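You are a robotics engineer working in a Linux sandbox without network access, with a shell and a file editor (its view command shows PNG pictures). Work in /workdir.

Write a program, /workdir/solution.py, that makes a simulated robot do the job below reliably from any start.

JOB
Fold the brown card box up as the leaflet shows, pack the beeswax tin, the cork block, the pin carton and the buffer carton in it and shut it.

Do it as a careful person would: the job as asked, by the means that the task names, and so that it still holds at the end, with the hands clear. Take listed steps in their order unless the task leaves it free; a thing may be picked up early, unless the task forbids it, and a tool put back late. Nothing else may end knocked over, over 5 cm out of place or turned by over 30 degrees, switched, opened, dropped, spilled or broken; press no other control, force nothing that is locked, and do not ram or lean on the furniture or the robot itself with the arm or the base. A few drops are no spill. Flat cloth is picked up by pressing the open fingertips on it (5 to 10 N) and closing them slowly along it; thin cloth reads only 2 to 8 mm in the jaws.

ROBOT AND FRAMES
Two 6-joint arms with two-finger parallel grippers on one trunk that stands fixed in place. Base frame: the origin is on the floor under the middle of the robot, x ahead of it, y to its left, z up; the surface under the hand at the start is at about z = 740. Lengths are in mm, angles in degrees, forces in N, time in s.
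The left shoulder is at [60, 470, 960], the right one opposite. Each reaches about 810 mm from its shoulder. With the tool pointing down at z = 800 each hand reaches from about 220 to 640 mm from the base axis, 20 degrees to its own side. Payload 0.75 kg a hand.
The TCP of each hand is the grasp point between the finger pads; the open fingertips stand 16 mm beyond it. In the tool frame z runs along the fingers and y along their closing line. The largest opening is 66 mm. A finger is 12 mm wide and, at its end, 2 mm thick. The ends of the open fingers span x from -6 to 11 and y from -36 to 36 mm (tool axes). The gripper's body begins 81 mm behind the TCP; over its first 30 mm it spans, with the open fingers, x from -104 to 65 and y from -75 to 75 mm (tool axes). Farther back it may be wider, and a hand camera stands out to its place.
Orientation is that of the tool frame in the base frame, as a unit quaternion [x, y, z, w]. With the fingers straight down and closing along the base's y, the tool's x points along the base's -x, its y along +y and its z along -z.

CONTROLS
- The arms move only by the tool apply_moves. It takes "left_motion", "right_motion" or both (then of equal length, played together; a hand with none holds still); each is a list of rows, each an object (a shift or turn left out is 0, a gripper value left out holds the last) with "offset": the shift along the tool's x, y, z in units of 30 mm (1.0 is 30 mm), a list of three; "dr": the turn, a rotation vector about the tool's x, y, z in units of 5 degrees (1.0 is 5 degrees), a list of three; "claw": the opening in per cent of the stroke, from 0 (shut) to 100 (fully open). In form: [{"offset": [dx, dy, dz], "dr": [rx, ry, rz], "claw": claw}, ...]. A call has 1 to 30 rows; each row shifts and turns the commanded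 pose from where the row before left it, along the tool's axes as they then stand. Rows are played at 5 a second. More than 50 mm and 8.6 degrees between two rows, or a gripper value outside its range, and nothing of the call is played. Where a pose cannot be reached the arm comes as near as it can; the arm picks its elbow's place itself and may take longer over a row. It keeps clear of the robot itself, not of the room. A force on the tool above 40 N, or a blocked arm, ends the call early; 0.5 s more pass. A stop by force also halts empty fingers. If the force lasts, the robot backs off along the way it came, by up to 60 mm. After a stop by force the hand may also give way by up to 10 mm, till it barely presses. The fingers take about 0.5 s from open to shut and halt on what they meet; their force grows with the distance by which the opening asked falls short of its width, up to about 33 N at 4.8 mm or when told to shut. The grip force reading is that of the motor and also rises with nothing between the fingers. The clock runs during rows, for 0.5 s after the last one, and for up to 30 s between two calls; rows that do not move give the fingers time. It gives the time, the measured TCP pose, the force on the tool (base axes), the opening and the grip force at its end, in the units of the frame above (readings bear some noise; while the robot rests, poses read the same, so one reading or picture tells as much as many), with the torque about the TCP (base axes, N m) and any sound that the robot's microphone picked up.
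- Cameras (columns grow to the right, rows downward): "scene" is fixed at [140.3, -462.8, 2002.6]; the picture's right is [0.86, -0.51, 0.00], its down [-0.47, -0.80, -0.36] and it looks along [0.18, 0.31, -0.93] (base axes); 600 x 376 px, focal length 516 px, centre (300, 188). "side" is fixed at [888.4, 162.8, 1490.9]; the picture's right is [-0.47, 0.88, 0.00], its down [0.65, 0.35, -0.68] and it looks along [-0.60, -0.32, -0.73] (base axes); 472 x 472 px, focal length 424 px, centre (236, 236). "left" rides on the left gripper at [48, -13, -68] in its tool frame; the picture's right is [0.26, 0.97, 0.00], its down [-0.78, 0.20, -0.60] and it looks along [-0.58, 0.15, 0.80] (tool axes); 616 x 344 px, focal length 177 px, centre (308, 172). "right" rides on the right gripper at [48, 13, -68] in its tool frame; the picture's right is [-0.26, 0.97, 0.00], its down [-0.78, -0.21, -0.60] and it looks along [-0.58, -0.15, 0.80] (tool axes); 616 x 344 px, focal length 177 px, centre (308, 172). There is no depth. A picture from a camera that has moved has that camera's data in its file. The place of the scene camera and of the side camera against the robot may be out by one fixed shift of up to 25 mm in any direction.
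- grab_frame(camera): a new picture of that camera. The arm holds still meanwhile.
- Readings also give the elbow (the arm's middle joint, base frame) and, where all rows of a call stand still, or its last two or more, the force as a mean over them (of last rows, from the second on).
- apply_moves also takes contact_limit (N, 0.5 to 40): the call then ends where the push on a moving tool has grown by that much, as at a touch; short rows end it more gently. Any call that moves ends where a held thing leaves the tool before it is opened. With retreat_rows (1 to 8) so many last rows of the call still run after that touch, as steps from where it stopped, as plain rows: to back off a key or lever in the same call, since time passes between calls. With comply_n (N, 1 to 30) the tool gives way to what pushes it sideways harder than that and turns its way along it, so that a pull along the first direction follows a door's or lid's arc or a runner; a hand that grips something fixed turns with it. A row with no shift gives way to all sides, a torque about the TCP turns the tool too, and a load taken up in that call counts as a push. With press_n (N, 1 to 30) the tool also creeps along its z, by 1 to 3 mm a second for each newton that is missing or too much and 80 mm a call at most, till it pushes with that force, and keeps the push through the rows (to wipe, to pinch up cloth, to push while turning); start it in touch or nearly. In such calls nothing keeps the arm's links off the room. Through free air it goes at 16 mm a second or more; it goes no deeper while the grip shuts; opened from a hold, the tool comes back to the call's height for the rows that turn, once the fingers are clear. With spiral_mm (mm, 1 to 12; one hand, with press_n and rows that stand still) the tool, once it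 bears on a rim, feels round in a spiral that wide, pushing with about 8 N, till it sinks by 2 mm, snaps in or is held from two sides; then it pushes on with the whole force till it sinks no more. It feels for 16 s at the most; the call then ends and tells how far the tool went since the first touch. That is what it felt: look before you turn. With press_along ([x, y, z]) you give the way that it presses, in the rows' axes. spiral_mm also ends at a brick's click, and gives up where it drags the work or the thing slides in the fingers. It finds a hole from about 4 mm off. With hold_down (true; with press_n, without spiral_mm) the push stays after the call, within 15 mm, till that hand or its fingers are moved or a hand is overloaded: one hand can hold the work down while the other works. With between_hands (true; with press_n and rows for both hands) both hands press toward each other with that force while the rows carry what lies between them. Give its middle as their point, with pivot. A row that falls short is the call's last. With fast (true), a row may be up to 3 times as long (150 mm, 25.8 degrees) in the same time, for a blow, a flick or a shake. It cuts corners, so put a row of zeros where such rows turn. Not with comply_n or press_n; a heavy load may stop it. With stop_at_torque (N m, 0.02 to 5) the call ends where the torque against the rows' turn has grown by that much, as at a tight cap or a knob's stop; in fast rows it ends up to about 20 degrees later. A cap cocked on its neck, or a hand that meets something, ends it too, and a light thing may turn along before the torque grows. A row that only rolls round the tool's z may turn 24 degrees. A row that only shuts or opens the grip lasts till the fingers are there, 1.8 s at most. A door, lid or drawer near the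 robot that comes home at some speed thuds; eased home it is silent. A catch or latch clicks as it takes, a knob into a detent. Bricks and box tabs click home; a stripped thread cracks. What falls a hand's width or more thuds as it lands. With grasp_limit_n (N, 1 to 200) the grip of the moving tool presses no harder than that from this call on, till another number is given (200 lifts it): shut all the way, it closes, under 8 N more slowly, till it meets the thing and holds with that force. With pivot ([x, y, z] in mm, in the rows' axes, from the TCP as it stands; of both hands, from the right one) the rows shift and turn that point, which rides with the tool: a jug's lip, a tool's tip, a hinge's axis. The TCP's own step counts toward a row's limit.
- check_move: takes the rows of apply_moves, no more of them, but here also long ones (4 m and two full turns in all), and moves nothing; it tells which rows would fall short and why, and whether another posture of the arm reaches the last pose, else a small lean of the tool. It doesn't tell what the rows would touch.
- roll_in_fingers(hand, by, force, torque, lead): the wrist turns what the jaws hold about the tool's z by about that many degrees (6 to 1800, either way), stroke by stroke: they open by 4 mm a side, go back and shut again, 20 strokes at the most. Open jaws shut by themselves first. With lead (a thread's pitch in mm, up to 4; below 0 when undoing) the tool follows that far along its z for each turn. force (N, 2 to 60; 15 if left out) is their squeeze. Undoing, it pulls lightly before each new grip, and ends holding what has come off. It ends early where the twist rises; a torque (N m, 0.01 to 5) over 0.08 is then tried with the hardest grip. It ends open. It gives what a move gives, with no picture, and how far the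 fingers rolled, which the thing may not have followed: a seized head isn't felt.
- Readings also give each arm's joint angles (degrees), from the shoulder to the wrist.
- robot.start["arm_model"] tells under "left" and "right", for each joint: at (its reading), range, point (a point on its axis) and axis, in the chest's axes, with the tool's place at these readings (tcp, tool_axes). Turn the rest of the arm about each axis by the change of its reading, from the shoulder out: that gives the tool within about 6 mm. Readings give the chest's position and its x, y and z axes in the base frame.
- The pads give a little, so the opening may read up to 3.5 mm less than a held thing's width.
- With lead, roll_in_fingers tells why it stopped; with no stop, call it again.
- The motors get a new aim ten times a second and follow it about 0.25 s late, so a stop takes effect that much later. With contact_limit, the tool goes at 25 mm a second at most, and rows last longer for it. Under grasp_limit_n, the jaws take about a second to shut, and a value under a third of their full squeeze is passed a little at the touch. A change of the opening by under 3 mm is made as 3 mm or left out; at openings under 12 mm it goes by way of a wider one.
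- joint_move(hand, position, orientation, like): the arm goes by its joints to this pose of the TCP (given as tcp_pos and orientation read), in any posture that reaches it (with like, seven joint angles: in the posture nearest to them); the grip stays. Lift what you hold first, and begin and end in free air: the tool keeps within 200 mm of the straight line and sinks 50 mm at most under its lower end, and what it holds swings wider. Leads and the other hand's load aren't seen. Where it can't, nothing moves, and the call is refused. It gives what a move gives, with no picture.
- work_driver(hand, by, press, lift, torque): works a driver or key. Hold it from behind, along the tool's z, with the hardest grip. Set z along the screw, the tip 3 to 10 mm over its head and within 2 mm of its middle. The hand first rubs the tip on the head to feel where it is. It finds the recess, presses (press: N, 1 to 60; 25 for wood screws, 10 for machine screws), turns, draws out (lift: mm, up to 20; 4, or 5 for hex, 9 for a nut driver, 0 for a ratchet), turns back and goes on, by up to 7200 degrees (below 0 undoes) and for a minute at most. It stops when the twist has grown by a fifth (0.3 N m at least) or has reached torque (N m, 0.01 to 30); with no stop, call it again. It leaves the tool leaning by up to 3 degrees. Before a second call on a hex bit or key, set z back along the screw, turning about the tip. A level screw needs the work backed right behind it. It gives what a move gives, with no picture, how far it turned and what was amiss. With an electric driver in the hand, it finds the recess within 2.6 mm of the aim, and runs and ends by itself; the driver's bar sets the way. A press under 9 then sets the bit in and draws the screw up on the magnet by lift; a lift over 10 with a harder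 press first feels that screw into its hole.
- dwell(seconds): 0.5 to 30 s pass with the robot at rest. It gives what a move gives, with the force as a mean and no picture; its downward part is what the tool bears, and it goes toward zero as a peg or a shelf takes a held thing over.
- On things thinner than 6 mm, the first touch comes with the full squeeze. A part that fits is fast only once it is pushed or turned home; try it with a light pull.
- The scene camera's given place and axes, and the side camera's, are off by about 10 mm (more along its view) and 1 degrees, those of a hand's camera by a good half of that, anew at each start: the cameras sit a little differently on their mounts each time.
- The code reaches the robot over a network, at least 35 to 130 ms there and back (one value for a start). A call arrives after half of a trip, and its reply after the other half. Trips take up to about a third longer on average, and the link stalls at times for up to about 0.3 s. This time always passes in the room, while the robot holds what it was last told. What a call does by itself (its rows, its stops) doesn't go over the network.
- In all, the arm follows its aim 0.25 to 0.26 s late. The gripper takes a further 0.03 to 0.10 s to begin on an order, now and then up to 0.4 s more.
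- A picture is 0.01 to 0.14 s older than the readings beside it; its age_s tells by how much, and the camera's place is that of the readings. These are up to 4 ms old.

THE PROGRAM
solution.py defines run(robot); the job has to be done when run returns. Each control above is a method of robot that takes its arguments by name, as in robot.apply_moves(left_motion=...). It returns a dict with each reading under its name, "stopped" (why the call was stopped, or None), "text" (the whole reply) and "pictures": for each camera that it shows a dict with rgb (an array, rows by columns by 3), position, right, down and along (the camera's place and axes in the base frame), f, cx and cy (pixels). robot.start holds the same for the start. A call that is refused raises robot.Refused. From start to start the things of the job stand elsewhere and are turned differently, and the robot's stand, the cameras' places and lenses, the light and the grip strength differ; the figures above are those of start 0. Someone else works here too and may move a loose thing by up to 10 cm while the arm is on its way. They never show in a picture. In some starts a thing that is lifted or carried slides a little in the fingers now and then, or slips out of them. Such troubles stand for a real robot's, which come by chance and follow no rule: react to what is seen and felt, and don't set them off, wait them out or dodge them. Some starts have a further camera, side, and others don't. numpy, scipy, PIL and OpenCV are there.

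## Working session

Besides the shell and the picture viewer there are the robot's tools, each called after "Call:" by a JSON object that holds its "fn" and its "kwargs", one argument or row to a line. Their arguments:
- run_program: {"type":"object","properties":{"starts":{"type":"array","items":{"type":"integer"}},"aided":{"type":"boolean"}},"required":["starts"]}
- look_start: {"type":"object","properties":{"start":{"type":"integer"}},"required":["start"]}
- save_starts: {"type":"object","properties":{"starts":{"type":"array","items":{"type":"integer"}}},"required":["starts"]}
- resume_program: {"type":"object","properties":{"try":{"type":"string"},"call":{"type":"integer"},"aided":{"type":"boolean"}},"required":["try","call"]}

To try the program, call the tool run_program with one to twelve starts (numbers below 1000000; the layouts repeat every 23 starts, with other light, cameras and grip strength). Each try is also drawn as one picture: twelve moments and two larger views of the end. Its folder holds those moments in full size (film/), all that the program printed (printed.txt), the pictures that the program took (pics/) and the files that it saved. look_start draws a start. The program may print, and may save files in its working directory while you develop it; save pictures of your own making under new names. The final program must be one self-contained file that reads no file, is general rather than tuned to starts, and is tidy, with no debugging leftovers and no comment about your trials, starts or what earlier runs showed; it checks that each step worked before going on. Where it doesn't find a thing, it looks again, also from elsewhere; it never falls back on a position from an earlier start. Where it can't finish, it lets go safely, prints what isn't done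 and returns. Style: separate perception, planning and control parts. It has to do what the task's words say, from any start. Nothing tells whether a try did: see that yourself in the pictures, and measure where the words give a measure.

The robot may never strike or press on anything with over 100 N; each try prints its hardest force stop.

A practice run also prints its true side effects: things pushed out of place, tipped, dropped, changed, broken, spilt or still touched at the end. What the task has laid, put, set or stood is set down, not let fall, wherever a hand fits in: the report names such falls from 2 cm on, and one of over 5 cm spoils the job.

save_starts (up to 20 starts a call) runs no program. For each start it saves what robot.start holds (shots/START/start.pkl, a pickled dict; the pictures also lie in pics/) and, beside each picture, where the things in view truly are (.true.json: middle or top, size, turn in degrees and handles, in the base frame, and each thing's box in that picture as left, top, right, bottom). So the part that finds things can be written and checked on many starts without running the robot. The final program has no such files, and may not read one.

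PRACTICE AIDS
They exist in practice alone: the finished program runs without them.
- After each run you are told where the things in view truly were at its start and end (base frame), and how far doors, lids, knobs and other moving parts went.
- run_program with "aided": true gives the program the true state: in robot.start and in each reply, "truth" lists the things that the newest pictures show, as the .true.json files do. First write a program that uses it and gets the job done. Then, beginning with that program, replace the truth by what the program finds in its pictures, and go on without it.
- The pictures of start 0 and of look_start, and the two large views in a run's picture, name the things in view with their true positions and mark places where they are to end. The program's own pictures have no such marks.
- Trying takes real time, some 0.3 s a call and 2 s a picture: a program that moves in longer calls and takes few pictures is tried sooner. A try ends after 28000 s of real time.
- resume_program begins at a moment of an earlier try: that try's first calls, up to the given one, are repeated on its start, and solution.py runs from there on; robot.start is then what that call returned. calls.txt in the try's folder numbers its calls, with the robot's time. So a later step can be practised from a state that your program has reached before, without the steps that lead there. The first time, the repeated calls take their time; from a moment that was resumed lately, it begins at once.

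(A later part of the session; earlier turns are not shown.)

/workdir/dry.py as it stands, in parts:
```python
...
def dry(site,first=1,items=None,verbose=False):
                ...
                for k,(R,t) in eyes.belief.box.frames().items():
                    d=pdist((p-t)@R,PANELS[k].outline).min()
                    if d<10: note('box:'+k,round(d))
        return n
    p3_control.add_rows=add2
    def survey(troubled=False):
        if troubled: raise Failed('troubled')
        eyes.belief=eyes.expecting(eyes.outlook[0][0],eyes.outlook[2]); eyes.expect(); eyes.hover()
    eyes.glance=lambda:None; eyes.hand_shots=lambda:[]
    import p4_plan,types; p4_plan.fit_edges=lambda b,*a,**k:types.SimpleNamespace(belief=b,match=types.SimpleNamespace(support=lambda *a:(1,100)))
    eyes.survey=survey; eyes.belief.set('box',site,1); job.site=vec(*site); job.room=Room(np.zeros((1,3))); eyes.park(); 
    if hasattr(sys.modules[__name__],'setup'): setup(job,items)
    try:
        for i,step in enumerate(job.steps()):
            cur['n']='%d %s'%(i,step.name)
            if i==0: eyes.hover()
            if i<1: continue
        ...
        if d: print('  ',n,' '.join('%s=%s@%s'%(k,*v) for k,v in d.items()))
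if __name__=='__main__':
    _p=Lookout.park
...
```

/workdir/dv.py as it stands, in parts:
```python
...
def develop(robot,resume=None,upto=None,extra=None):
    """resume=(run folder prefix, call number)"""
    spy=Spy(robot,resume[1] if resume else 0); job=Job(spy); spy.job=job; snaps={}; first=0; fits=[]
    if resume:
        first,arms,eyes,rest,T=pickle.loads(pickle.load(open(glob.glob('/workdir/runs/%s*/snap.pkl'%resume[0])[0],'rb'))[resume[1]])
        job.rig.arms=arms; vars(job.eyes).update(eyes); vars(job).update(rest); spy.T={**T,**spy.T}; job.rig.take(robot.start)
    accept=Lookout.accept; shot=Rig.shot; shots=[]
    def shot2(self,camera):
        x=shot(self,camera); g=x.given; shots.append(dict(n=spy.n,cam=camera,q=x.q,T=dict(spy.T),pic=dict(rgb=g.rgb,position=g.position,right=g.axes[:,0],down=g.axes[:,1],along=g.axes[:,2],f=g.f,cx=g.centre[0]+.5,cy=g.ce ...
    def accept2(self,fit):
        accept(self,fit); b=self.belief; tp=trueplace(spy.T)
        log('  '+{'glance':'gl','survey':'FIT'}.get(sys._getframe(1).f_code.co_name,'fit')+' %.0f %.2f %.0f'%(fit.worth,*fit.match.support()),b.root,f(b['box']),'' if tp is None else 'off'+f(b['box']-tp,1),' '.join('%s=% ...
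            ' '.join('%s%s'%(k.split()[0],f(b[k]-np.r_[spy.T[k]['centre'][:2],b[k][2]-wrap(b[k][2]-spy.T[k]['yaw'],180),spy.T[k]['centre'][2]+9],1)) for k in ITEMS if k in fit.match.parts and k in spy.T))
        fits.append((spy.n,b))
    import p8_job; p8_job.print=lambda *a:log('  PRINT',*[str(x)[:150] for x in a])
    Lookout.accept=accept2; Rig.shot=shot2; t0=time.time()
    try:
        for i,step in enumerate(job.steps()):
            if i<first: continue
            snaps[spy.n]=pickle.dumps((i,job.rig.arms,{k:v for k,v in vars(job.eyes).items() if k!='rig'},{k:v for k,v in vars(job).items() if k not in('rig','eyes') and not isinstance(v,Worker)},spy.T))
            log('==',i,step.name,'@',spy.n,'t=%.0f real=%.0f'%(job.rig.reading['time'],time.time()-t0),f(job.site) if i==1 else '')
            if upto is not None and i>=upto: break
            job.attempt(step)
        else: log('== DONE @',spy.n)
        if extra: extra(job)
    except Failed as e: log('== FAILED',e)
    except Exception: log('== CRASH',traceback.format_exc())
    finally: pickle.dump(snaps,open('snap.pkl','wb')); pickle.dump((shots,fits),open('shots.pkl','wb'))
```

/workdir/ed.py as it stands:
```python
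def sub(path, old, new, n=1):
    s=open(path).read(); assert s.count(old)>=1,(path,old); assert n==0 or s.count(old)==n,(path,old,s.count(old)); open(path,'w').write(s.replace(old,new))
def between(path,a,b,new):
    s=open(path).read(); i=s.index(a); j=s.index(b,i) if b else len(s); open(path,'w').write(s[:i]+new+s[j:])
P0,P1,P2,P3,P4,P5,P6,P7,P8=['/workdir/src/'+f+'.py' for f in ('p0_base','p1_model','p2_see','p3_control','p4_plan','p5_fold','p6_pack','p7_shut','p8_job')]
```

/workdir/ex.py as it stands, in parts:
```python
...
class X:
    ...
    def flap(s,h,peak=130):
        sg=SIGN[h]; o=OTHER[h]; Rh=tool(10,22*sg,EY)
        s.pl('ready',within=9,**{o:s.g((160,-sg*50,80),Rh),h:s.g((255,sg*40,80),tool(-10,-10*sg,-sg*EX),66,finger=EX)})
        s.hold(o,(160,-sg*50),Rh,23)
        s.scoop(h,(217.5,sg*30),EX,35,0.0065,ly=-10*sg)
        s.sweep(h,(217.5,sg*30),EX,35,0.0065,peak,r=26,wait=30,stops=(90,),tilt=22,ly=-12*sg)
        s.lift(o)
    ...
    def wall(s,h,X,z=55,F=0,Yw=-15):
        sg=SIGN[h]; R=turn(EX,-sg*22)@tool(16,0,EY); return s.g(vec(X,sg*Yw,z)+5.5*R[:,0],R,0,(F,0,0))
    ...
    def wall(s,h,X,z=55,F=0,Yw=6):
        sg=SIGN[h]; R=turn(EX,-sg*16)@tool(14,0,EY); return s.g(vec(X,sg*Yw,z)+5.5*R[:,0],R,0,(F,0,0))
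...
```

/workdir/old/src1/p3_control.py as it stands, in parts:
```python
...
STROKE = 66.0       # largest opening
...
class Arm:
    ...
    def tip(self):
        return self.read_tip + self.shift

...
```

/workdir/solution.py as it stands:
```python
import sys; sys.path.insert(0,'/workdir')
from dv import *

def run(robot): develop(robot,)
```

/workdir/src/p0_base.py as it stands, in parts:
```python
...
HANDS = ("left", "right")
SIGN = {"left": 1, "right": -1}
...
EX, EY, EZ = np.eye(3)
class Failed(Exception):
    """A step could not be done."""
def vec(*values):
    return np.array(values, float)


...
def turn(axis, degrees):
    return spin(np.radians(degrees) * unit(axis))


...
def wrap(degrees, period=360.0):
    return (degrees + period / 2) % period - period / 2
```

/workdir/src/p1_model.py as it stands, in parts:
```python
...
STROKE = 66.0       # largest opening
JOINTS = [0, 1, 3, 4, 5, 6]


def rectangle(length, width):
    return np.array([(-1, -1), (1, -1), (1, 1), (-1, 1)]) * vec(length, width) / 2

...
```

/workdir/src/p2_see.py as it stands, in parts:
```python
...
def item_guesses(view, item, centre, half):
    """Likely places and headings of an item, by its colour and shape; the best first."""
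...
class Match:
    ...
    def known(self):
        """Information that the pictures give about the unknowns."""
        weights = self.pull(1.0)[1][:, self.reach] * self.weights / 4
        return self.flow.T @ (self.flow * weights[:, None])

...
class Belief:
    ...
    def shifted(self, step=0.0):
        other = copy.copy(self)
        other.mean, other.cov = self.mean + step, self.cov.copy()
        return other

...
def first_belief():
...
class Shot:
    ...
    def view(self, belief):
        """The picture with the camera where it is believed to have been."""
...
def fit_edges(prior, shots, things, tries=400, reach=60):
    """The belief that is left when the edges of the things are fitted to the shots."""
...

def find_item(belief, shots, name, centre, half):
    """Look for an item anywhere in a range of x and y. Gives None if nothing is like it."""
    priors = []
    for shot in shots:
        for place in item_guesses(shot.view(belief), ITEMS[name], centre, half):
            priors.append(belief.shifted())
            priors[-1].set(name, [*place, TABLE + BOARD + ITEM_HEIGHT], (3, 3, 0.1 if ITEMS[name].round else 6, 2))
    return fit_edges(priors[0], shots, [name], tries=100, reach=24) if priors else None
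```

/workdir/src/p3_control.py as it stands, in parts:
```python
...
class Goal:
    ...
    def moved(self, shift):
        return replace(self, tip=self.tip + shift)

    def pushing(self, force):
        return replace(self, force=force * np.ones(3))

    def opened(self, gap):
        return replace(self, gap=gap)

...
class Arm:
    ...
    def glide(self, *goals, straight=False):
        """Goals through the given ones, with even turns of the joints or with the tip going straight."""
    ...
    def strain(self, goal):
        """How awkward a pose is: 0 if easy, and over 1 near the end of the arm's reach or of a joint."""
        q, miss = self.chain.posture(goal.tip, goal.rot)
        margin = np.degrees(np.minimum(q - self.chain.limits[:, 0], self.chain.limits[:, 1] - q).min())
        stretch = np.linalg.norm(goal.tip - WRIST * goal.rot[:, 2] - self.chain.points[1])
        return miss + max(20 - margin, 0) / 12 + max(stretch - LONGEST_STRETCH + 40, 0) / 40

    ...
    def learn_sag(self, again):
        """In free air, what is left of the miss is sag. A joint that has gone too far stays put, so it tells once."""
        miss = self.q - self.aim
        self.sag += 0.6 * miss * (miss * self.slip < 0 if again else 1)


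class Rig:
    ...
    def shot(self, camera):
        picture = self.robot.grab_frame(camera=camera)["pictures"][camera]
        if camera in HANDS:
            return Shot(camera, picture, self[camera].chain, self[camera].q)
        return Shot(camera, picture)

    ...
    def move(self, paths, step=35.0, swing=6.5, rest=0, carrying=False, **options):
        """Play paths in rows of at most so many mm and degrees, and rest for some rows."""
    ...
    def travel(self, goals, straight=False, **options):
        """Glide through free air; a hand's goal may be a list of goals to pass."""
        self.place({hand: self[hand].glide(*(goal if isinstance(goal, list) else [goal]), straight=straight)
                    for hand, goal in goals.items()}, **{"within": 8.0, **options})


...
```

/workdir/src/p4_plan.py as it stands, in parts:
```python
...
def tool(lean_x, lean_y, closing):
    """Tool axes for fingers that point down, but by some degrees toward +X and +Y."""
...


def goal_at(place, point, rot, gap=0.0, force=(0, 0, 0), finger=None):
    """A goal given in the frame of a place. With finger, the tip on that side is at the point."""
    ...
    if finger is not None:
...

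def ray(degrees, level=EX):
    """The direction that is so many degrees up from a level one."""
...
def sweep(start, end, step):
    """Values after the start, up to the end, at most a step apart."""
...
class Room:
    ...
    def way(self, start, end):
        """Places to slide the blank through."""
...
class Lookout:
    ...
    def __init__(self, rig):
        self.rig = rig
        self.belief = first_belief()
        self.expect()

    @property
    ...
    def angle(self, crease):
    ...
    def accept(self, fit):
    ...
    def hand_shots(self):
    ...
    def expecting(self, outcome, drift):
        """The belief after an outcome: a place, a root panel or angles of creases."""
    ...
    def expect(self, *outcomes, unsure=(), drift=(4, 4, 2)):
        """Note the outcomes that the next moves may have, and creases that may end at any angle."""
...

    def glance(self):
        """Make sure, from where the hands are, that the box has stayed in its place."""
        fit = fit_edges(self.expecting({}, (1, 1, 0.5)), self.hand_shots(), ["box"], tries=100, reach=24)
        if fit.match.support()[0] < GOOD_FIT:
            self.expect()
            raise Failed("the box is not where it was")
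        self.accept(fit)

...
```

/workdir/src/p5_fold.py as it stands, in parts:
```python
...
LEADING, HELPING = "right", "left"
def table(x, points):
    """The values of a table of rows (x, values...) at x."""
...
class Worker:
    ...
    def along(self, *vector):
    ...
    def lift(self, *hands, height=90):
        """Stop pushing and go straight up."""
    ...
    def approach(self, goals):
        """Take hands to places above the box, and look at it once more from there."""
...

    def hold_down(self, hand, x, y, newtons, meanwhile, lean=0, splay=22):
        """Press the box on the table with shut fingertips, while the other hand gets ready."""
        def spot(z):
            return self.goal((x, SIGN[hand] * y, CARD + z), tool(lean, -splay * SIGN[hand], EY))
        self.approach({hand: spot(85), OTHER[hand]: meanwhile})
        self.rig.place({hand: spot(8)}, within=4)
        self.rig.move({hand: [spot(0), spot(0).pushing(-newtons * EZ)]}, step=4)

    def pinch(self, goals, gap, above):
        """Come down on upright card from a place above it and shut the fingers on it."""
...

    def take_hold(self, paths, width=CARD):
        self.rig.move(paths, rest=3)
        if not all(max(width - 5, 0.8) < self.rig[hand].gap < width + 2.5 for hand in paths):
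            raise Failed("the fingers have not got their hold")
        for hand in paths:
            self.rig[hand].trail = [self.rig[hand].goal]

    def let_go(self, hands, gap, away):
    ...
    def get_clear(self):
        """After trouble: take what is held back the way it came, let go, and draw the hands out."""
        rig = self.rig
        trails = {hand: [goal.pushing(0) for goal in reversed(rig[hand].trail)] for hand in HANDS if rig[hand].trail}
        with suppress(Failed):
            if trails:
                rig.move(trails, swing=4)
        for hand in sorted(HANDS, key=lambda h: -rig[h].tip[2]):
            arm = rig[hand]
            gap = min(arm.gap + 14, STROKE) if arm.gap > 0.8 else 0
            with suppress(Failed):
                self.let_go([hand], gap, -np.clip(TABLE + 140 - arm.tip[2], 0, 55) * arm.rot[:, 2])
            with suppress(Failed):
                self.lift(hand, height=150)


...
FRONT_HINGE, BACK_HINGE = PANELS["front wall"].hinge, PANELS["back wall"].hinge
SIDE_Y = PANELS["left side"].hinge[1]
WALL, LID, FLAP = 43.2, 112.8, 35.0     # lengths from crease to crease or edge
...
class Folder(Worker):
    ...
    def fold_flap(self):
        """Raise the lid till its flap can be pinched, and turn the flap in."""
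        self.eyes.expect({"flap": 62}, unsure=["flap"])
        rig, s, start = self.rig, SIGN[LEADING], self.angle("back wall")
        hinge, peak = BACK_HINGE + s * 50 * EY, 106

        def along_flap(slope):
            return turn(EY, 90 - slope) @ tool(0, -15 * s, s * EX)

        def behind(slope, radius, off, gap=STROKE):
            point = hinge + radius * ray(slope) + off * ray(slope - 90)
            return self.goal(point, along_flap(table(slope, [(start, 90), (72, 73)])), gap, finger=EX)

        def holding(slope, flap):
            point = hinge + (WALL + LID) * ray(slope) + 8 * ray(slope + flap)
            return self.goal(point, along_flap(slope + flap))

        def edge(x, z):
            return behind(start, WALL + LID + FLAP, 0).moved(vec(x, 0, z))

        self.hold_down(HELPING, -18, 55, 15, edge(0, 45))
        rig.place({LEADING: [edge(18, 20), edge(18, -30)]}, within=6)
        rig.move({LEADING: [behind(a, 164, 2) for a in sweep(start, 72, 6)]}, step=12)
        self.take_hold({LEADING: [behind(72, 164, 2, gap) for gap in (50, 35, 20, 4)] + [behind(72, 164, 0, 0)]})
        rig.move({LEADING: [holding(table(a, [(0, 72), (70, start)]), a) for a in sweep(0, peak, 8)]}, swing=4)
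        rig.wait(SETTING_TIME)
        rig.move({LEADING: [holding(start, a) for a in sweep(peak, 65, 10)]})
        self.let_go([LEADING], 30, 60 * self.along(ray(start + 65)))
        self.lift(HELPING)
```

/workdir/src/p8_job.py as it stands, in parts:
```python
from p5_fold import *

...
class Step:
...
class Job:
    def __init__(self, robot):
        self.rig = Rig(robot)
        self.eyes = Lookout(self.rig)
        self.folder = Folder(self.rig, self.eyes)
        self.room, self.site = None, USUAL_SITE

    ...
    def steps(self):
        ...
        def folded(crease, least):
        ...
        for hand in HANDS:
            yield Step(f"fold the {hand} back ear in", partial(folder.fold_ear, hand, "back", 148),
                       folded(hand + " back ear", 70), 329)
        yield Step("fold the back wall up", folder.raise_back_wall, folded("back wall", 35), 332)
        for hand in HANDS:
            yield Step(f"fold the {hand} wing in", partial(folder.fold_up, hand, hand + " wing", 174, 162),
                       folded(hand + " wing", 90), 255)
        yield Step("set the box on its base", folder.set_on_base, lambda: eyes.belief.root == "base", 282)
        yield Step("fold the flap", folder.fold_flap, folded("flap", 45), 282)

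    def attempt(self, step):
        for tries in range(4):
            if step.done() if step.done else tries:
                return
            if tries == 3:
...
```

```bash
cd /workdir && cat runs/067*/solution.py; for r in 058 059 060 061 062 063 064 065 066; do echo "--- $r: $(tail -n +3 runs/$r*/solution.py | tr '\n' ';' | cut -c1-230)"; done; grep -l "lid160" runs/06*/log.txt | tail -1 | xargs cat | sed 's/\(left\|right\) joints allow[^]]*\]//g' | grep -v " pic " | cut -c1-190 | head -24; grep "#29[89]\|#300" runs/067*/log.txt | sed 's/\(left\|right\) joints allow[^]]*\]//g'
```

```text
import sys; sys.path.insert(0,'/workdir')
from ex import *
def run(robot):
    x=X(robot,289,'062'); log(x.spy.state(True)); x.shut10('right')
--- 058: def run(robot):;    x=X(robot,264,'050'); x.spy.onlid=1; x.loc(); x.unflap('right'); log(x.spy.state(True)); x.shut4('right');
--- 059: def run(robot):;    x=X(robot,282,'058'); log(x.spy.state(True)); x.shut5('right');
--- 060: def run(robot):;    x=X(robot,282,'058'); log(x.spy.state(True)); x.shut6('right');
--- 061: def run(robot):;    x=X(robot,282,'058'); log(x.spy.state(True)); x.shut7('right');
--- 062: def run(robot):;    x=X(robot,282,'058'); log(x.spy.state(True)); x.shut8('right'); x.shut9('right');
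--- 063: def run(robot):;    x=X(robot,289,'062'); log(x.spy.state(True)); x.shut9('right');
--- 064: def run(robot):;    x=X(robot,289,'062'); log(x.spy.state(True)); x.shut9('right');
--- 065: def run(robot):;    x=X(robot,289,'062'); log(x.spy.state(True)); x.shut10('right');
--- 066: import copy;def run(robot):;    x=X(robot,294,'065'); log(x.spy.state(True)); h='right';    def chk(name,path):;        arms=copy.deepcopy(x.rig.arms); rows={h:[]};        for end in path:;            st=x.rig[h].goal; n=x.rig[h].
box=344,-72,744/y9/t1 LS=88 RS=89 LFE=90 RFE=90 LBE=85 RBE=88 FW=89 WT=80 IW=99 BW=47 LID=0.8 FLAP=58 LW=100 RW=93
#283 down R(201,-36,100) e(-1.5,-0.5,-1.0) P(-8,-4,1)   | box=344,-72,743/y9/t1 LID=0.9 FLAP=60 
#284 raise R(108,-34,147) e(-4.4,1.2,-4.7) P(-4,-3,2)   | box=343,-72,742/y9/t1 LBE=89 BW=79 LID=5.1 FLAP=75 
#285 raise R(36,-34,142) e(-1.4,-0.4,-2.6) P(-4,-4,-0)   | box=342,-73,742/y8/t1 LBE=90 BW=91 LID=23 FLAP=62 
#286 open L(11,105,22) e(1.7,-4.6,-1.7) P(-0,1,-0) w24  | box=334,-74,741/y7/t0 LID=20 
#287 leave L(-41,223,72) e(2.4,-4.6,-1.6) P(-1,3,2) w24  | box=333,-74,741/y7/t0 RBE=90 LID=19.9 
#288 lid160 R(-12,-33,79) e(-0.8,1.5,-2.1) P(-1,0,-2)   | box=334,-74,741/y7/t0 LID=66 
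#290 vee L(65.4,50.0,50.5) e(-2.1,-3.0,11.8) P(-0,0,-1)   |  
#291  L(66.0,51.3,44.5) e(-1.5,-2.7,6.0) P(-0,-0,-1)   |  
#292  L(66.6,54.7,38.8) e(-0.7,-0.1,0.5) P(1,0,-0)   |  
#293 vee L(64.4,57.6,27.8) e(0.7,2.4,-5.2) P(1,-3,-4)   | LID=68 
#295 unhook R(-67,-33,111) e(-0.7,1.6,-0.4) P(-1,-3,3)   | LS=89 
#296 wall R(-90,-34,56) e(-1.1,0.5,2.1) P(-0,-1,-1)   | LID=69 
#297  R(-91,-34,53) e(-1.7,0.0,-0.5) P(1,-0,-2)   |  
#300 bend L(64.3,57.0,25.4) e(0.7,2.6,-7.5) P(-0,-1,-3)  R(-75,-32,53) e(0.1,0.5,-0.6) P(4,3,-1)   | box=335,-74,741/y8/t0 FLAP=65 
#301 bend L(63.8,54.4,25.9) e(2.6,3.3,-6.9) P(-5,1,-5)  R(-68,-31,53) e(3.3,-1.7,-0.5) P(5,3,1)   | box=340,-73,741/y11/t0 FLAP=76 
#302 bend L(62.5,48.6,26.9) e(1.4,3.6,-5.7) P(-3,-2,-4)  R(-63,-25,55) e(7.6,-4.3,1.0) P(5,2,0)   | box=346,-73,741/y18/t0 LID=67 FLAP=85 
#304 in L(63.8,45.1,27.0) e(1.0,3.5,-4.5) P(-6,2,-3)   | box=346,-72,741/y20/t0 LID=72 FLAP=80 
#305 in L(65.5,44.0,31.0) e(2.4,2.6,0.6) P(-5,2,-7)   |  
#307 ease L(64.6,43.3,30.7) e(0.5,0.2,-0.2) P(0,-1,-2)  R(-100,-9,59) e(1.8,0.8,0.6) P(-2,-2,2)   | box=346,-74,741/y20/t0 BW=90 LID=74 FLAP=62 
#308 press L(67.1,43.1,27.7) e(2.7,0.2,-0.3) P(-1,2,-11)   | box=347,-73,741/y20/t0 BW=91 LID=86 FLAP=29 
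#310 up L(127.2,27.8,73.8) e(2.1,0.9,-1.9) P(0,0,3)   | box=318,-100,741/y33/t0 LBE=86 BW=56 LID=49 FLAP=43 
#311   | BW=54 LID=48 
#312   |  
#298 bend L(12,12,67) e(4.2,0.2,-0.3) P(-2,-1,-7)  R(-66,-5,51) e(-2.8,0.8,-2.7) P(6,4,2)    | RBE=89 BW=87 LID=66 FLAP=79 
#299 bend L(12,13,68) e(4.0,0.6,1.0) P(-1,-1,-4)  R(-54,-5,53) e(1.2,1.0,-1.1) P(4,1,-1)    | BW=89 LID=63 FLAP=102 
#300  pic side |  
```

```bash
cd /workdir && cat > src/p6_pack.py <<'E'
from p5_fold import *

# ----------------------------------------------------------------------------
# Planning: packing. An item's place is its x, y, heading and the height of its top.
# ----------------------------------------------------------------------------

SLOTS = {"beeswax tin": (3, 64), "cork block": (-13, 2), "pin carton": (34, -36), "buffer carton": (-13, -62)}
HOLD = vec(46, 93)          # half the floor that the flap and the wings leave free
HOLD_MIDDLE = vec(6, 0)
GRIP_DEPTH = 12.0           # of the fingertips, under an item's top
GRIP_FORCE = 20
TILT = 18                   # of the fingers along an item, which spares reach


def grip(place, lean=0):
    """The open hand round an item."""
    return goal_at(place, (2, 0, place[3] - TABLE - GRIP_DEPTH), tool(TILT, lean, EY), STROKE)


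class Packer(Worker):

    def in_box(self, name):
        """An item's x, y, heading and top in the frame of the box."""
        place, box = self.eyes.belief[name], self.eyes.place
        return vec(*(turn(EZ, -box[2])[:2, :2] @ (place[:2] - box[:2])), place[2] - box[2], place[3] - TABLE)

    def footprint(self, name):
        x, y, heading, _ = self.in_box(name)
        return ITEMS[name].outline @ turn(EZ, heading)[:2, :2].T + (x, y)

    def packed(self, name):
        """Whether an item has been seen lying in the box, out of the lid's way."""
        return (name in self.eyes.seen and self.in_box(name)[3] < CARD + ITEM_HEIGHT + 9
                and (np.abs(self.footprint(name) - HOLD_MIDDLE) < HOLD + 4).all())

    def slot(self, name):
        """The free spot on the floor that is nearest to an item's usual one."""
        outline = ITEMS[name].outline[:, ::-1]
        taken = [self.footprint(other) for other in ITEMS if other != name and self.packed(other)]
        spread = HOLD - outline.max(0)

        def cost(spot):
            gaps = [max((other.min(0) - (spot + outline).max(0) - (4, 0)).max(),
                        ((spot + outline).min(0) - other.max(0) - (4, 0)).max()) for other in taken]
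            return sum(max(7 - gap, 0) ** 2 for gap in gaps) + 0.2 * np.linalg.norm(spot - SLOTS[name])
        spots = itertools.product(*(np.arange(m - s, m + s + 1) for m, s in zip(HOLD_MIDDLE, spread)))
        return min(map(np.array, spots), key=cost)

    def best_grip(self, name):
        """The easiest way to take an item, with the fingers tilted away from the shoulder."""
        arm, place = self.rig[ITEMS[name].hand], self.eyes.belief[name]
        offset = place[:2] - arm.chain.points[0][:2]
        outward = np.degrees(np.arctan2(offset[1], offset[0]))
        place[2] = outward + (0 if ITEMS[name].round else wrap(place[2] - outward, 180))
        return min((grip(place, lean) for lean in (0, 6, -6, 12, -12, 18, -18)), key=lambda goal: max(arm.strain(goal), 1.5))

    def pick_up(self, name):
        """Close in on an item till it shows where the hand is aimed, and take it."""
        hand, eyes = ITEMS[name].hand, self.eyes
        for _ in range(5):
            eyes.locate(name)
            goal = self.best_grip(name)
            self.rig.travel({hand: goal.moved(-75 * goal.rot[:, 2])}, within=3)
            if eyes.spot(name, goal.tip[:2], (70, 70)) and np.linalg.norm(eyes.belief[name][:2] - goal.tip[:2]) < 15:
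                break
        else:
            raise Failed(f"the {name} does not stay where it is seen")
        goal = self.best_grip(name)
        self.rig.place({hand: goal.moved(-30 * goal.rot[:, 2])})
        self.rig.move({hand: goal}, step=10)
        eyes.seen.discard(name)
        self.take_hold({hand: goal.opened(0)}, ITEMS[name].width, grasp_limit_n=GRIP_FORCE)

    def pack(self, name):
        item, rig = ITEMS[name], self.rig
        hand, s = item.hand, SIGN[item.hand]
        self.eyes.expect()
        self.pick_up(name)
        x, y = self.slot(name)

        def above(y, height):
            point = self.goal((x, y, CARD + ITEM_HEIGHT + height), np.eye(3)).tip
            return grip(vec(*point[:2], self.eyes.place[2] - 90 * s, point[2])).opened(0)

        def carry(path, **options):
            rig.move({hand: path}, carrying=True, **options)
            if rig[hand].gap < item.width - 6:
                raise Failed(f"the {name} has slipped out")

        start = rig[hand].goal
        carry(start.moved((above(y, 56).tip - start.tip) * EZ), step=12)
        carry(rig[hand].glide(above(s * 120, 56), above(y, 56), straight=True), step=20)
        carry(above(y, 26), step=12)
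        rig[hand].learn_sag(again=False)
        carry(above(y, 26))
        carry([above(y, 4), above(y, 0).pushing(-3 * EZ)], step=5)
        if rig[hand].tip[2] > rig[hand].goal.tip[2] + 8:
            raise Failed(f"the {name} does not go down to the floor")
        self.eyes.belief.set(name, [*above(y, 0).tip[:2], self.eyes.place[2] + 90, TABLE + CARD + ITEM_HEIGHT], (3, 3, 4, 1))
        self.let_go([hand], item.width + 8, 25 * EZ)
        self.lift(hand, height=110)
        self.eyes.confirm(name)
E
cat > src/p7_shut.py <<'E'
from p6_pack import *

# ----------------------------------------------------------------------------
# Planning: shutting. The lid's slope runs from 0, open and flat, to 180, shut.
# ----------------------------------------------------------------------------

LID_HINGE = BACK_HINGE + WALL * EZ


class Shutter(Worker):

    def on_corner(self, slope, out=0):
        """Shut fingers that lean on the crease between the lid and its flap."""
        s, start = SIGN[LEADING], self.angle("back wall")
        corner = BACK_HINGE + s * 40 * EY + WALL * ray(min(slope, 90)) + (LID + 1) * ray(slope)
        rot = turn(EX, -s * table(slope, [(40, 10), (70, 0)])) @ tool(table(slope, [(50, 18), (65, 33), (80, 48), (100, 54)]), 0, EY)
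        newtons = table(slope, [(start, 0), (start + 12, 1), (78, 4), (120, 4), (150, 2.5)])
        force = newtons * ray(table(slope, [(55, -150), (78, -116), (115, -98), (160, -95)]))
        return self.goal(corner + rot @ vec(-11.3, 0, 20) + out * EX, rot, 0, force)

    def on_lid(self, slope, down=0, back=0):
        """Shut fingers on the middle of the lid, well out of the other hand's way."""
        s = SIGN[HELPING]
        return self.goal(LID_HINGE + s * 12 * EY + 58 * ray(slope) + 2.5 * ray(slope - 90),
                         turn(EX, -s * 42) @ tool(-20, 0, EY), 0, (-back, 0, -down))

    def before_flap(self, x, z=55, newtons=0):
        """Shut fingers just over the front wall, as a guide for the flap."""
        s = SIGN[LEADING]
        rot = turn(EX, -s * 16) @ tool(14, 0, EY)
        return self.goal(vec(x, s * 6, z) + 5.5 * rot[:, 0], rot, 0, (newtons, 0, 0))

    def swing_lid(self):
        """Hold the box by a side and draw the lid over it, till the flap hangs before the front wall."""
        rig, s, start = self.rig, SIGN[HELPING], self.angle("back wall")
        side = self.goal((5, s * SIDE_Y, 27), tool(37, 0, EY))
        self.approach({HELPING: side.opened(26).moved(self.along(-24, 0, 80)), LEADING: self.on_corner(start, 24).moved(60 * EZ)})
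        self.pinch({HELPING: side}, 26, self.along(-13, 0, 42))
        rig[HELPING].trail = []
        rig.place({LEADING: self.on_corner(start, 16)}, within=6)
        rig.move({LEADING: [self.on_corner(slope) for slope in sweep(start, 116, 5)]}, step=12)
        self.let_go([HELPING], 24, self.along(-28, 0, 36))
        rig.move({HELPING: rig[HELPING].goal.moved(self.along(-22, s * 120, 14))})
        rig.move({LEADING: [self.on_corner(slope) for slope in sweep(116, 160, 6)]}, step=8)

    def tuck_flap(self):
        """Take the lid over, bend the flap in past the front wall and press the lid down."""
        rig, s = self.rig, SIGN[HELPING]
        rig.travel({HELPING: self.on_lid(160).moved(self.along(0, s * 130, 50))})
        self.eyes.glance({"back wall": 90, "lid": 67}, drift=(7, 4, 3))
        rig.place({HELPING: [self.on_lid(160).moved(30 * EZ), self.on_lid(160).moved(8 * EZ)]})
        rig.move({HELPING: self.on_lid(160, 2)}, step=4)
        hook = rig[LEADING].goal.pushing(0)
        rig.move({LEADING: [hook.moved(22 * EZ), hook.moved(self.along(-55, 0, 30))]}, step=6)
        rig.place({LEADING: [self.before_flap(-85, 95), self.before_flap(-82)]}, within=2)
        bending = ((-68, 1), (-58, 2), (-50, 3.5))
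        rig.move({LEADING: [self.before_flap(x, 55, push) for x, push in bending],
                  HELPING: [self.on_lid(160, 2 + push / 2, 0.6 * push) for _, push in bending]}, step=4, rest=2)
        rig.move({HELPING: [self.on_lid(164, 8, 2), self.on_lid(169, 12, 2)]}, step=3, rest=2)
        rig.move({LEADING: [self.before_flap(-58), self.before_flap(-80, 60)], HELPING: self.on_lid(169, 6)}, step=6)
        rig.move({HELPING: self.on_lid(180, 12)}, step=4, rest=2)
        self.lift(*HANDS, height=120)

    def shut(self):
        self.eyes.expect({"back wall": 88, "lid": 93, "flap": 87}, {"back wall": 90, "lid": 70, "flap": 62},
                         {"back wall": 58, "lid": 45}, drift=(8, 6, 4))
        self.swing_lid()
        self.tuck_flap()
E
python3 - <<'E'
from ed import *
sub(P8,"from p5_fold import *","from p7_shut import *")
sub(P8,"""        self.folder = Folder(self.rig, self.eyes)
""","""        self.folder, self.packer, self.shutter = (kind(self.rig, self.eyes) for kind in (Folder, Packer, Shutter))
""")
sub(P8,"""folded("flap", 45), 282)
""","""folded("flap", 45), 282)
        for name in ITEMS:
            yield Step(f"pack the {name}", partial(self.packer.pack, name), partial(self.packer.packed, name),
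                       None if any(map(self.packer.packed, ITEMS)) else 335)
        yield Step("shut the lid", self.shutter.shut, lambda: angle("back wall") + angle("lid") > 174)
""")
sub(P5,"""    def hold_down(self, hand, x, y, newtons, meanwhile, lean=0, splay=22):""","""    def hold_down(self, hand, x, y, newtons, meanwhile, lean=0, splay=22, height=CARD):""")
sub(P5,"(x, SIGN[hand] * y, CARD + z)","(x, SIGN[hand] * y, height + z)")
sub(P5,"self.hold_down(HELPING, -18, 55, 15, edge(0, 45))","self.hold_down(HELPING, -58, 62, 12, edge(0, 45), lean=-4, splay=15, height=47.7)")
sub(P5,"""    def take_hold(self, paths, width=CARD):
        self.rig.move(paths, rest=3)""","""    def take_hold(self, paths, width=CARD, **options):
        self.rig.move(paths, rest=3, **options)""")
sub(P5,"for hand in HANDS if rig[hand].trail}","for hand in HANDS\n                  if rig[hand].trail and rig[hand].gap > 0.8}")
sub(P4,'''    def glance(self):
        """Make sure, from where the hands are, that the box has stayed in its place."""
        fit = fit_edges(self.expecting({}, (1, 1, 0.5)), self.hand_shots(), ["box"], tries=100, reach=24)
''','''    def glance(self, outcome=(), drift=(1, 1, 0.5)):
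        """Make sure, from where the hands are, that the box has stayed in its place."""
        fit = fit_edges(self.expecting(dict(outcome), drift), self.hand_shots(), ["box"], tries=100, reach=24 + 5 * int(drift[0]))
''')
sub(P4,"""        self.belief = first_belief()
""","""        self.belief = first_belief()
        self.seen = set()       # items whose places are known
""")
open(P4,'a').write('''
    def spot(self, name, centre, half):
        """Look for an item in a range of x and y, from where its hand is."""
        self.seen.discard(name)
        fit = find_item(self.belief, self.rig.shot(ITEMS[name].hand), name, centre, half)
        if fit:
            self.accept(fit)
            self.seen.add(name)
        return name in self.seen

    def locate(self, name):
        """Look for an item from one place after another, unless its place is known."""
        hand = ITEMS[name].hand
        for x, y in ((380, 300), (330, 150), (300, 400), (480, 330), (440, 160)):
            if name in self.seen:
                return
            place = (x, SIGN[hand] * y, 0)
            self.rig.travel({hand: goal_at(place, (0, 0, 220), tool(0, 0, EY), STROKE)}, within=30)
            self.spot(name, (x + 50, place[1]), (190, 260))
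        if name not in self.seen:
            raise Failed(f"the {name} cannot be found")

    def confirm(self, name):
        """See that an item is about where it is believed to be."""
        hand = ITEMS[name].hand
        self.rig.move({hand: self.rig[hand].goal.opened(STROKE)}, rest=2)
        fit = fit_edges(self.expecting({}, (2, 2, 1)), [self.rig.shot(hand)], ["box", name], tries=100, reach=24)
        self.accept(fit)
        self.seen.add(name)
''')
between(P2,"def find_item(","",'''def find_item(belief, shot, name, centre, half):
    """Look for an item anywhere in a range of x and y. Gives None if nothing is like it."""
    for place in item_guesses(shot.view(belief), ITEMS[name], centre, half):
        prior = belief.shifted()
        prior.set(name, [*place, TABLE + BOARD + ITEM_HEIGHT], (3, 3, 0.1 if ITEMS[name].round else 6, 2))
        return fit_edges(prior, [shot], [name], tries=100, reach=24)
    return None
''')
sub('dv.py',"job.rig.arms=arms; vars(job.eyes).update(eyes);","job.rig.arms=arms; vars(job.eyes).update(eyes);")
sub('dry.py',"eyes.glance=lambda:None;","eyes.glance=lambda *a,**k:None;")
sub('dry.py',"if __name__=='__main__':","""IT=[dict(zip(ITEMS,v)) for v in ([(581,278,-77),(500,260,-69),(507,-416,18),(539,-493,29)],[(459,142,-103),(301,225,-79),(487,-202,35),(290,-409,-38)])]
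def setup(job,items):
    e=job.eyes; it=IT[int(os.environ.get('IT',0))]
    def spot(name,*a): e.belief.set(name,[*it[name],767],1); e.seen.add(name); job.fakegap=ITEMS[name].width; return True
    def confirm(name): e.seen.add(name); job.fakegap=2
    e.spot=spot; e.confirm=confirm
if __name__=='__main__':""")
E
(FROM=15 IT=0 python3 dry.py 585 "[(340,-108,-3)]" 4 > /tmp/a.txt 2>&1 &  FROM=15 IT=1 python3 dry.py 585 "[(340,15,3)]" 4 > /tmp/b.txt 2>&1; wait); cat /tmp/a.txt /tmp/b.txt
```

```text
(340, -108, -3)
   15 fold the flap body:left wing=-1@33<123 plat=14@121<41 body:right wing=-1@33<123 body:lid=10@33<123 jump=20@342
   16 pack the beeswax tin body:left wing=-1@33<123 body:right wing=-1@33<123
   17 pack the cork block ell=586@33
   18 pack the pin carton body:right wing=-1@65
   20 shut the lid hands=4@65<42 plat=-4@54 body:flap=6@59 body:left wing=-1@33<62 body:lid=-1@33<62
(340, 15, 3)
   15 fold the flap plat=14@33 body:left wing=-1@33<123 body:right wing=-1@33<123 body:lid=10@33<123
   16 pack the beeswax tin body:left wing=-1@33<123 body:right wing=-1@33<123 box:left wing=10@63 body:flap=0@55<72
   18 pack the pin carton body:right wing=-1@65
   19 pack the buffer carton plat=9@55<72
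   20 shut the lid FAIL=the right hand cannot reach [554. -12. 897.]@[67, 37, 37]
```

```bash
cd /workdir && python3 - <<'E'
from ed import *
between(P7,"        s, start = SIGN[LEADING], self.angle(\"back wall\")\n        corner","        newtons = table","""        s, start = SIGN[LEADING], self.angle("back wall")
        corner = BACK_HINGE + s * 48 * EY + WALL * ray(min(slope, 90)) + (LID + 1) * ray(slope)
        rot = turn(EX, -s * 10) @ tool(table(slope, [(50, 30), (65, 36), (80, 48), (100, 54)]), 0, EY)
        out += table(slope, [(40, 16), (70, 0)])        # while the flap's edge leads
""")
sub(P7,"self.on_corner(start, 24).moved(60 * EZ)","self.on_corner(start, 12).moved(self.along(-10, 0, 65))")
sub(P7,"rig.place({LEADING: self.on_corner(start, 16)}, within=6)","rig.place({LEADING: self.on_corner(start, 12)}, within=6)")
sub(P6,'"pin carton": (34, -36)','"pin carton": (34, -6)')
sub(P6,"TILT = 18 ","TILT = 20 ")
sub(P8,"else 335)","else 344)")
between(P6,"        place[2] = outward +","    def pick_up","""        heading = outward + (0 if ITEMS[name].round else wrap(place[2] - outward, 180))
        headings = heading + (vec(0, 30, -30, 60, -60) if ITEMS[name].round else vec(0, 180))
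        goals = [grip(vec(*place[:2], h, place[3]), lean) for h in headings for lean in (0, 6, -6, 12, -12, 18, -18)]
        return min(goals, key=lambda goal: max(arm.strain(goal), 1.5) + max(12 - off_stand(goal), 0) / 6)

""")
sub(P6,"""class Packer(Worker):""",'''def off_stand(goal):
    """How far the gripper's body stays from the robot's stand."""
    corners = goal.tip + BODY @ goal.rot.T
    return np.maximum(*(corners - STAND_EDGE)[:, [0, 2]].T).min()


class Packer(Worker):''')
sub(P1,"""JOINTS = [0, 1, 3, 4, 5, 6]
""","""JOINTS = [0, 1, 3, 4, 5, 6]
BODY = np.array([(x, s * y, z) for x, y, z in ((37, 77, -87), (-37, 77, -87), (65, 25, -86), (-105, 22, -103))
                 for s in (1, -1)])                 # the gripper's low corners, from between the fingertips
STAND_EDGE = vec(180, 0, 850)                       # the top front edge of the robot's stand
""")
E
(FROM=16 IT=0 python3 dry.py 585 "[(340,-108,-3)]" 4 > /tmp/a.txt 2>&1 &  FROM=16 IT=1 python3 dry.py 585 "[(340,15,3)]" 4 > /tmp/b.txt 2>&1; wait); cat /tmp/a.txt /tmp/b.txt
```

```text
(340, -108, -3)
   16 pack the beeswax tin body:left wing=-1@33<123 plat=14@121<41 body:right wing=-1@33<123 body:lid=-1@33<123 body:flap=-1@33<123
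   20 shut the lid body:flap=6@60 hands=12@65<43 plat=-6@55 body:left wing=-1@33<63 body:lid=-1@33<63 jump=16@56
(340, 15, 3)
   16 pack the beeswax tin plat=14@121<41 body:left wing=-1@33<123 body:right wing=-1@33<123 body:lid=-1@33<123 body:flap=-1@33<123
   19 pack the buffer carton plat=6@55<80
   20 shut the lid body:flap=6@60 hands=12@65<43 plat=-5@55 body:left wing=-1@33<63 body:lid=-1@33<63
```

```bash
cd /workdir && sed -n '55p;56p;60p' src/p7_shut.py && python3 - <<'E'
from ed import *
sub(P7,"[hook.moved(22 * EZ), hook.moved(self.along(-55, 0, 30))]","[hook.moved(26 * EZ), hook.moved(self.along(-45, 0, 42))]")
sub('dv.py',"job.rig.arms=arms; vars(job.eyes).update(eyes);","job.rig.arms=arms; vars(job.eyes).update(eyes);")
E
./R "resume=('079_start8',295)"
```

```text
        rig.move({LEADING: [hook.moved(22 * EZ), hook.moved(self.along(-55, 0, 30))]}, step=6)
        rig.place({LEADING: [self.before_flap(-85, 95), self.before_flap(-82)]}, within=2)
        rig.move({HELPING: [self.on_lid(164, 8, 2), self.on_lid(169, 12, 2)]}, step=3, rest=2)
```

Call:
{"fn": "resume_program", "kwargs": {
  "try": "079_start8",
  "call": 295,
  "aided": true
}}

```text
start 8: the program ran to its end; ended at 1265 s after 191 calls; force stops 2, the hardest at 43 N; side effects: none; picture: runs/080_start8/film.png
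truly, at the start (base frame, mm): brown card box middle [290.0, 7.0, 741.0], turned -103.0 degrees; beeswax tin middle [427.0, 248.0, 758.0], turned -124.0 degrees; brown card box inside top [292.0, 6.0, 743.0], turned -103.0 degrees; cork block middle [358.0, 295.0, 758.0], turned -116.0 degrees; pin carton middle [461.0, -275.0, 758.0], turned -110.0 degrees; buffer carton middle [381.0, -253.0, 758.0], turned -99.0 degrees; brown card box right lid wing middle [423.0, -145.0, 741.0], turned to 0.0 degrees (shut 90.0, open 0.0); brown card box right back ear middle [341.0, -137.0, 741.0], turned to 0.0 degrees (shut 90.0, open 0.0); spare goods board middle [415.0, -263.0, 744.0], turned -105.0 degrees; brown card box right side middle [261.0, -118.0, 741.0], turned to 0.0 degrees (shut 90.0, open 0.0); brown card box lid middle [447.0, -30.0, 741.0], turned to -0.0 degrees (shut 90.0, open 0.0); brown card box back wall middle [371.0, -12.0, 741.0], turned to -0.0 degrees (shut 90.0, open 0.0); brown card box left back ear middle [400.0, 112.0, 741.0], turned to 0.0 degrees (shut 90.0, open 0.0); brown card box left side middle [319.0, 132.0, 741.0], turned to 0.0 degrees (shut 90.0, open 0.0); finish goods board middle [387.0, 275.0, 744.0], turned -124.0 degrees; brown card box lid flap middle [519.0, -47.0, 741.0], turned to 0.0 degrees (shut 90.0, open 0.0)
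truly, at the end (base frame, mm): brown card box middle [322.0, -86.0, 741.0], turned -105.0 degrees; beeswax tin middle [344.0, -46.0, 752.0], turned 164.0 degrees; brown card box inside top [323.0, -87.0, 743.0], turned -105.0 degrees; cork block middle [304.0, -93.0, 752.0], turned -114.0 degrees; pin carton middle [351.0, -110.0, 752.0], turned -105.0 degrees; buffer carton middle [288.0, -150.0, 752.0], turned -104.0 degrees; brown card box right lid wing middle [357.0, -197.0, 831.0], turned to 103.4 degrees (shut 90.0, open 0.0); brown card box lid flap middle [372.0, -100.0, 894.0], turned to 55.6 degrees (shut 90.0, open 0.0); brown card box left lid wing middle [407.0, -7.0, 831.0], turned to 103.6 degrees (shut 90.0, open 0.0); brown card box lid middle [397.0, -106.0, 831.0], turned to 48.0 degrees (shut 90.0, open 0.0); brown card box right back ear middle [358.0, -180.0, 762.0], turned to 88.2 degrees (shut 90.0, open 0.0); brown card box left side middle [348.0, 16.0, 763.0], turned to 91.8 degrees (shut 90.0, open 0.0); brown card box right side middle [295.0, -189.0, 763.0], turned to 91.8 degrees (shut 90.0, open 0.0); brown card box left front ear middle [285.0, 4.0, 762.0], turned to 89.6 degrees (shut 90.0, open 0.0); brown card box left back ear middle [399.0, -22.0, 762.0], turned to 88.2 degrees (shut 90.0, open 0.0); spare goods board middle [416.0, -276.0, 744.0], turned -99.0 degrees
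truly, parts that move: brown card box right lid wing turns from 90 (shut) to 0 (open) degrees: 0 at the start, 0 to 172 on the way, 103.4 at the end; brown card box right back ear turns from 90 (shut) to 0 (open) degrees: 0 at the start, -36.7 to 147 on the way, 88.2 at the end; brown card box right side turns from 90 (shut) to 0 (open) degrees: 0 at the start, 0 to 148.4 on the way, 91.8 at the end; brown card box lid turns from 90 (shut) to 0 (open) degrees: -0 at the start, -0.5 to 84.8 on the way, 48 at the end; brown card box back wall turns from 90 (shut) to 0 (open) degrees: -0 at the start, -0.2 to 91.8 on the way, 61.3 at the end; brown card box left back ear turns from 90 (shut) to 0 (open) degrees: 0 at the start, -38.7 to 146.3 on the way, 88.2 at the end; brown card box left side turns from 90 (shut) to 0 (open) degrees: 0 at the start, 0 to 148.9 on the way, 91.8 at the end; brown card box lid flap turns from 90 (shut) to 0 (open) degrees: 0 at the start, 0 to 103.5 on the way, 55.6 at the end
```

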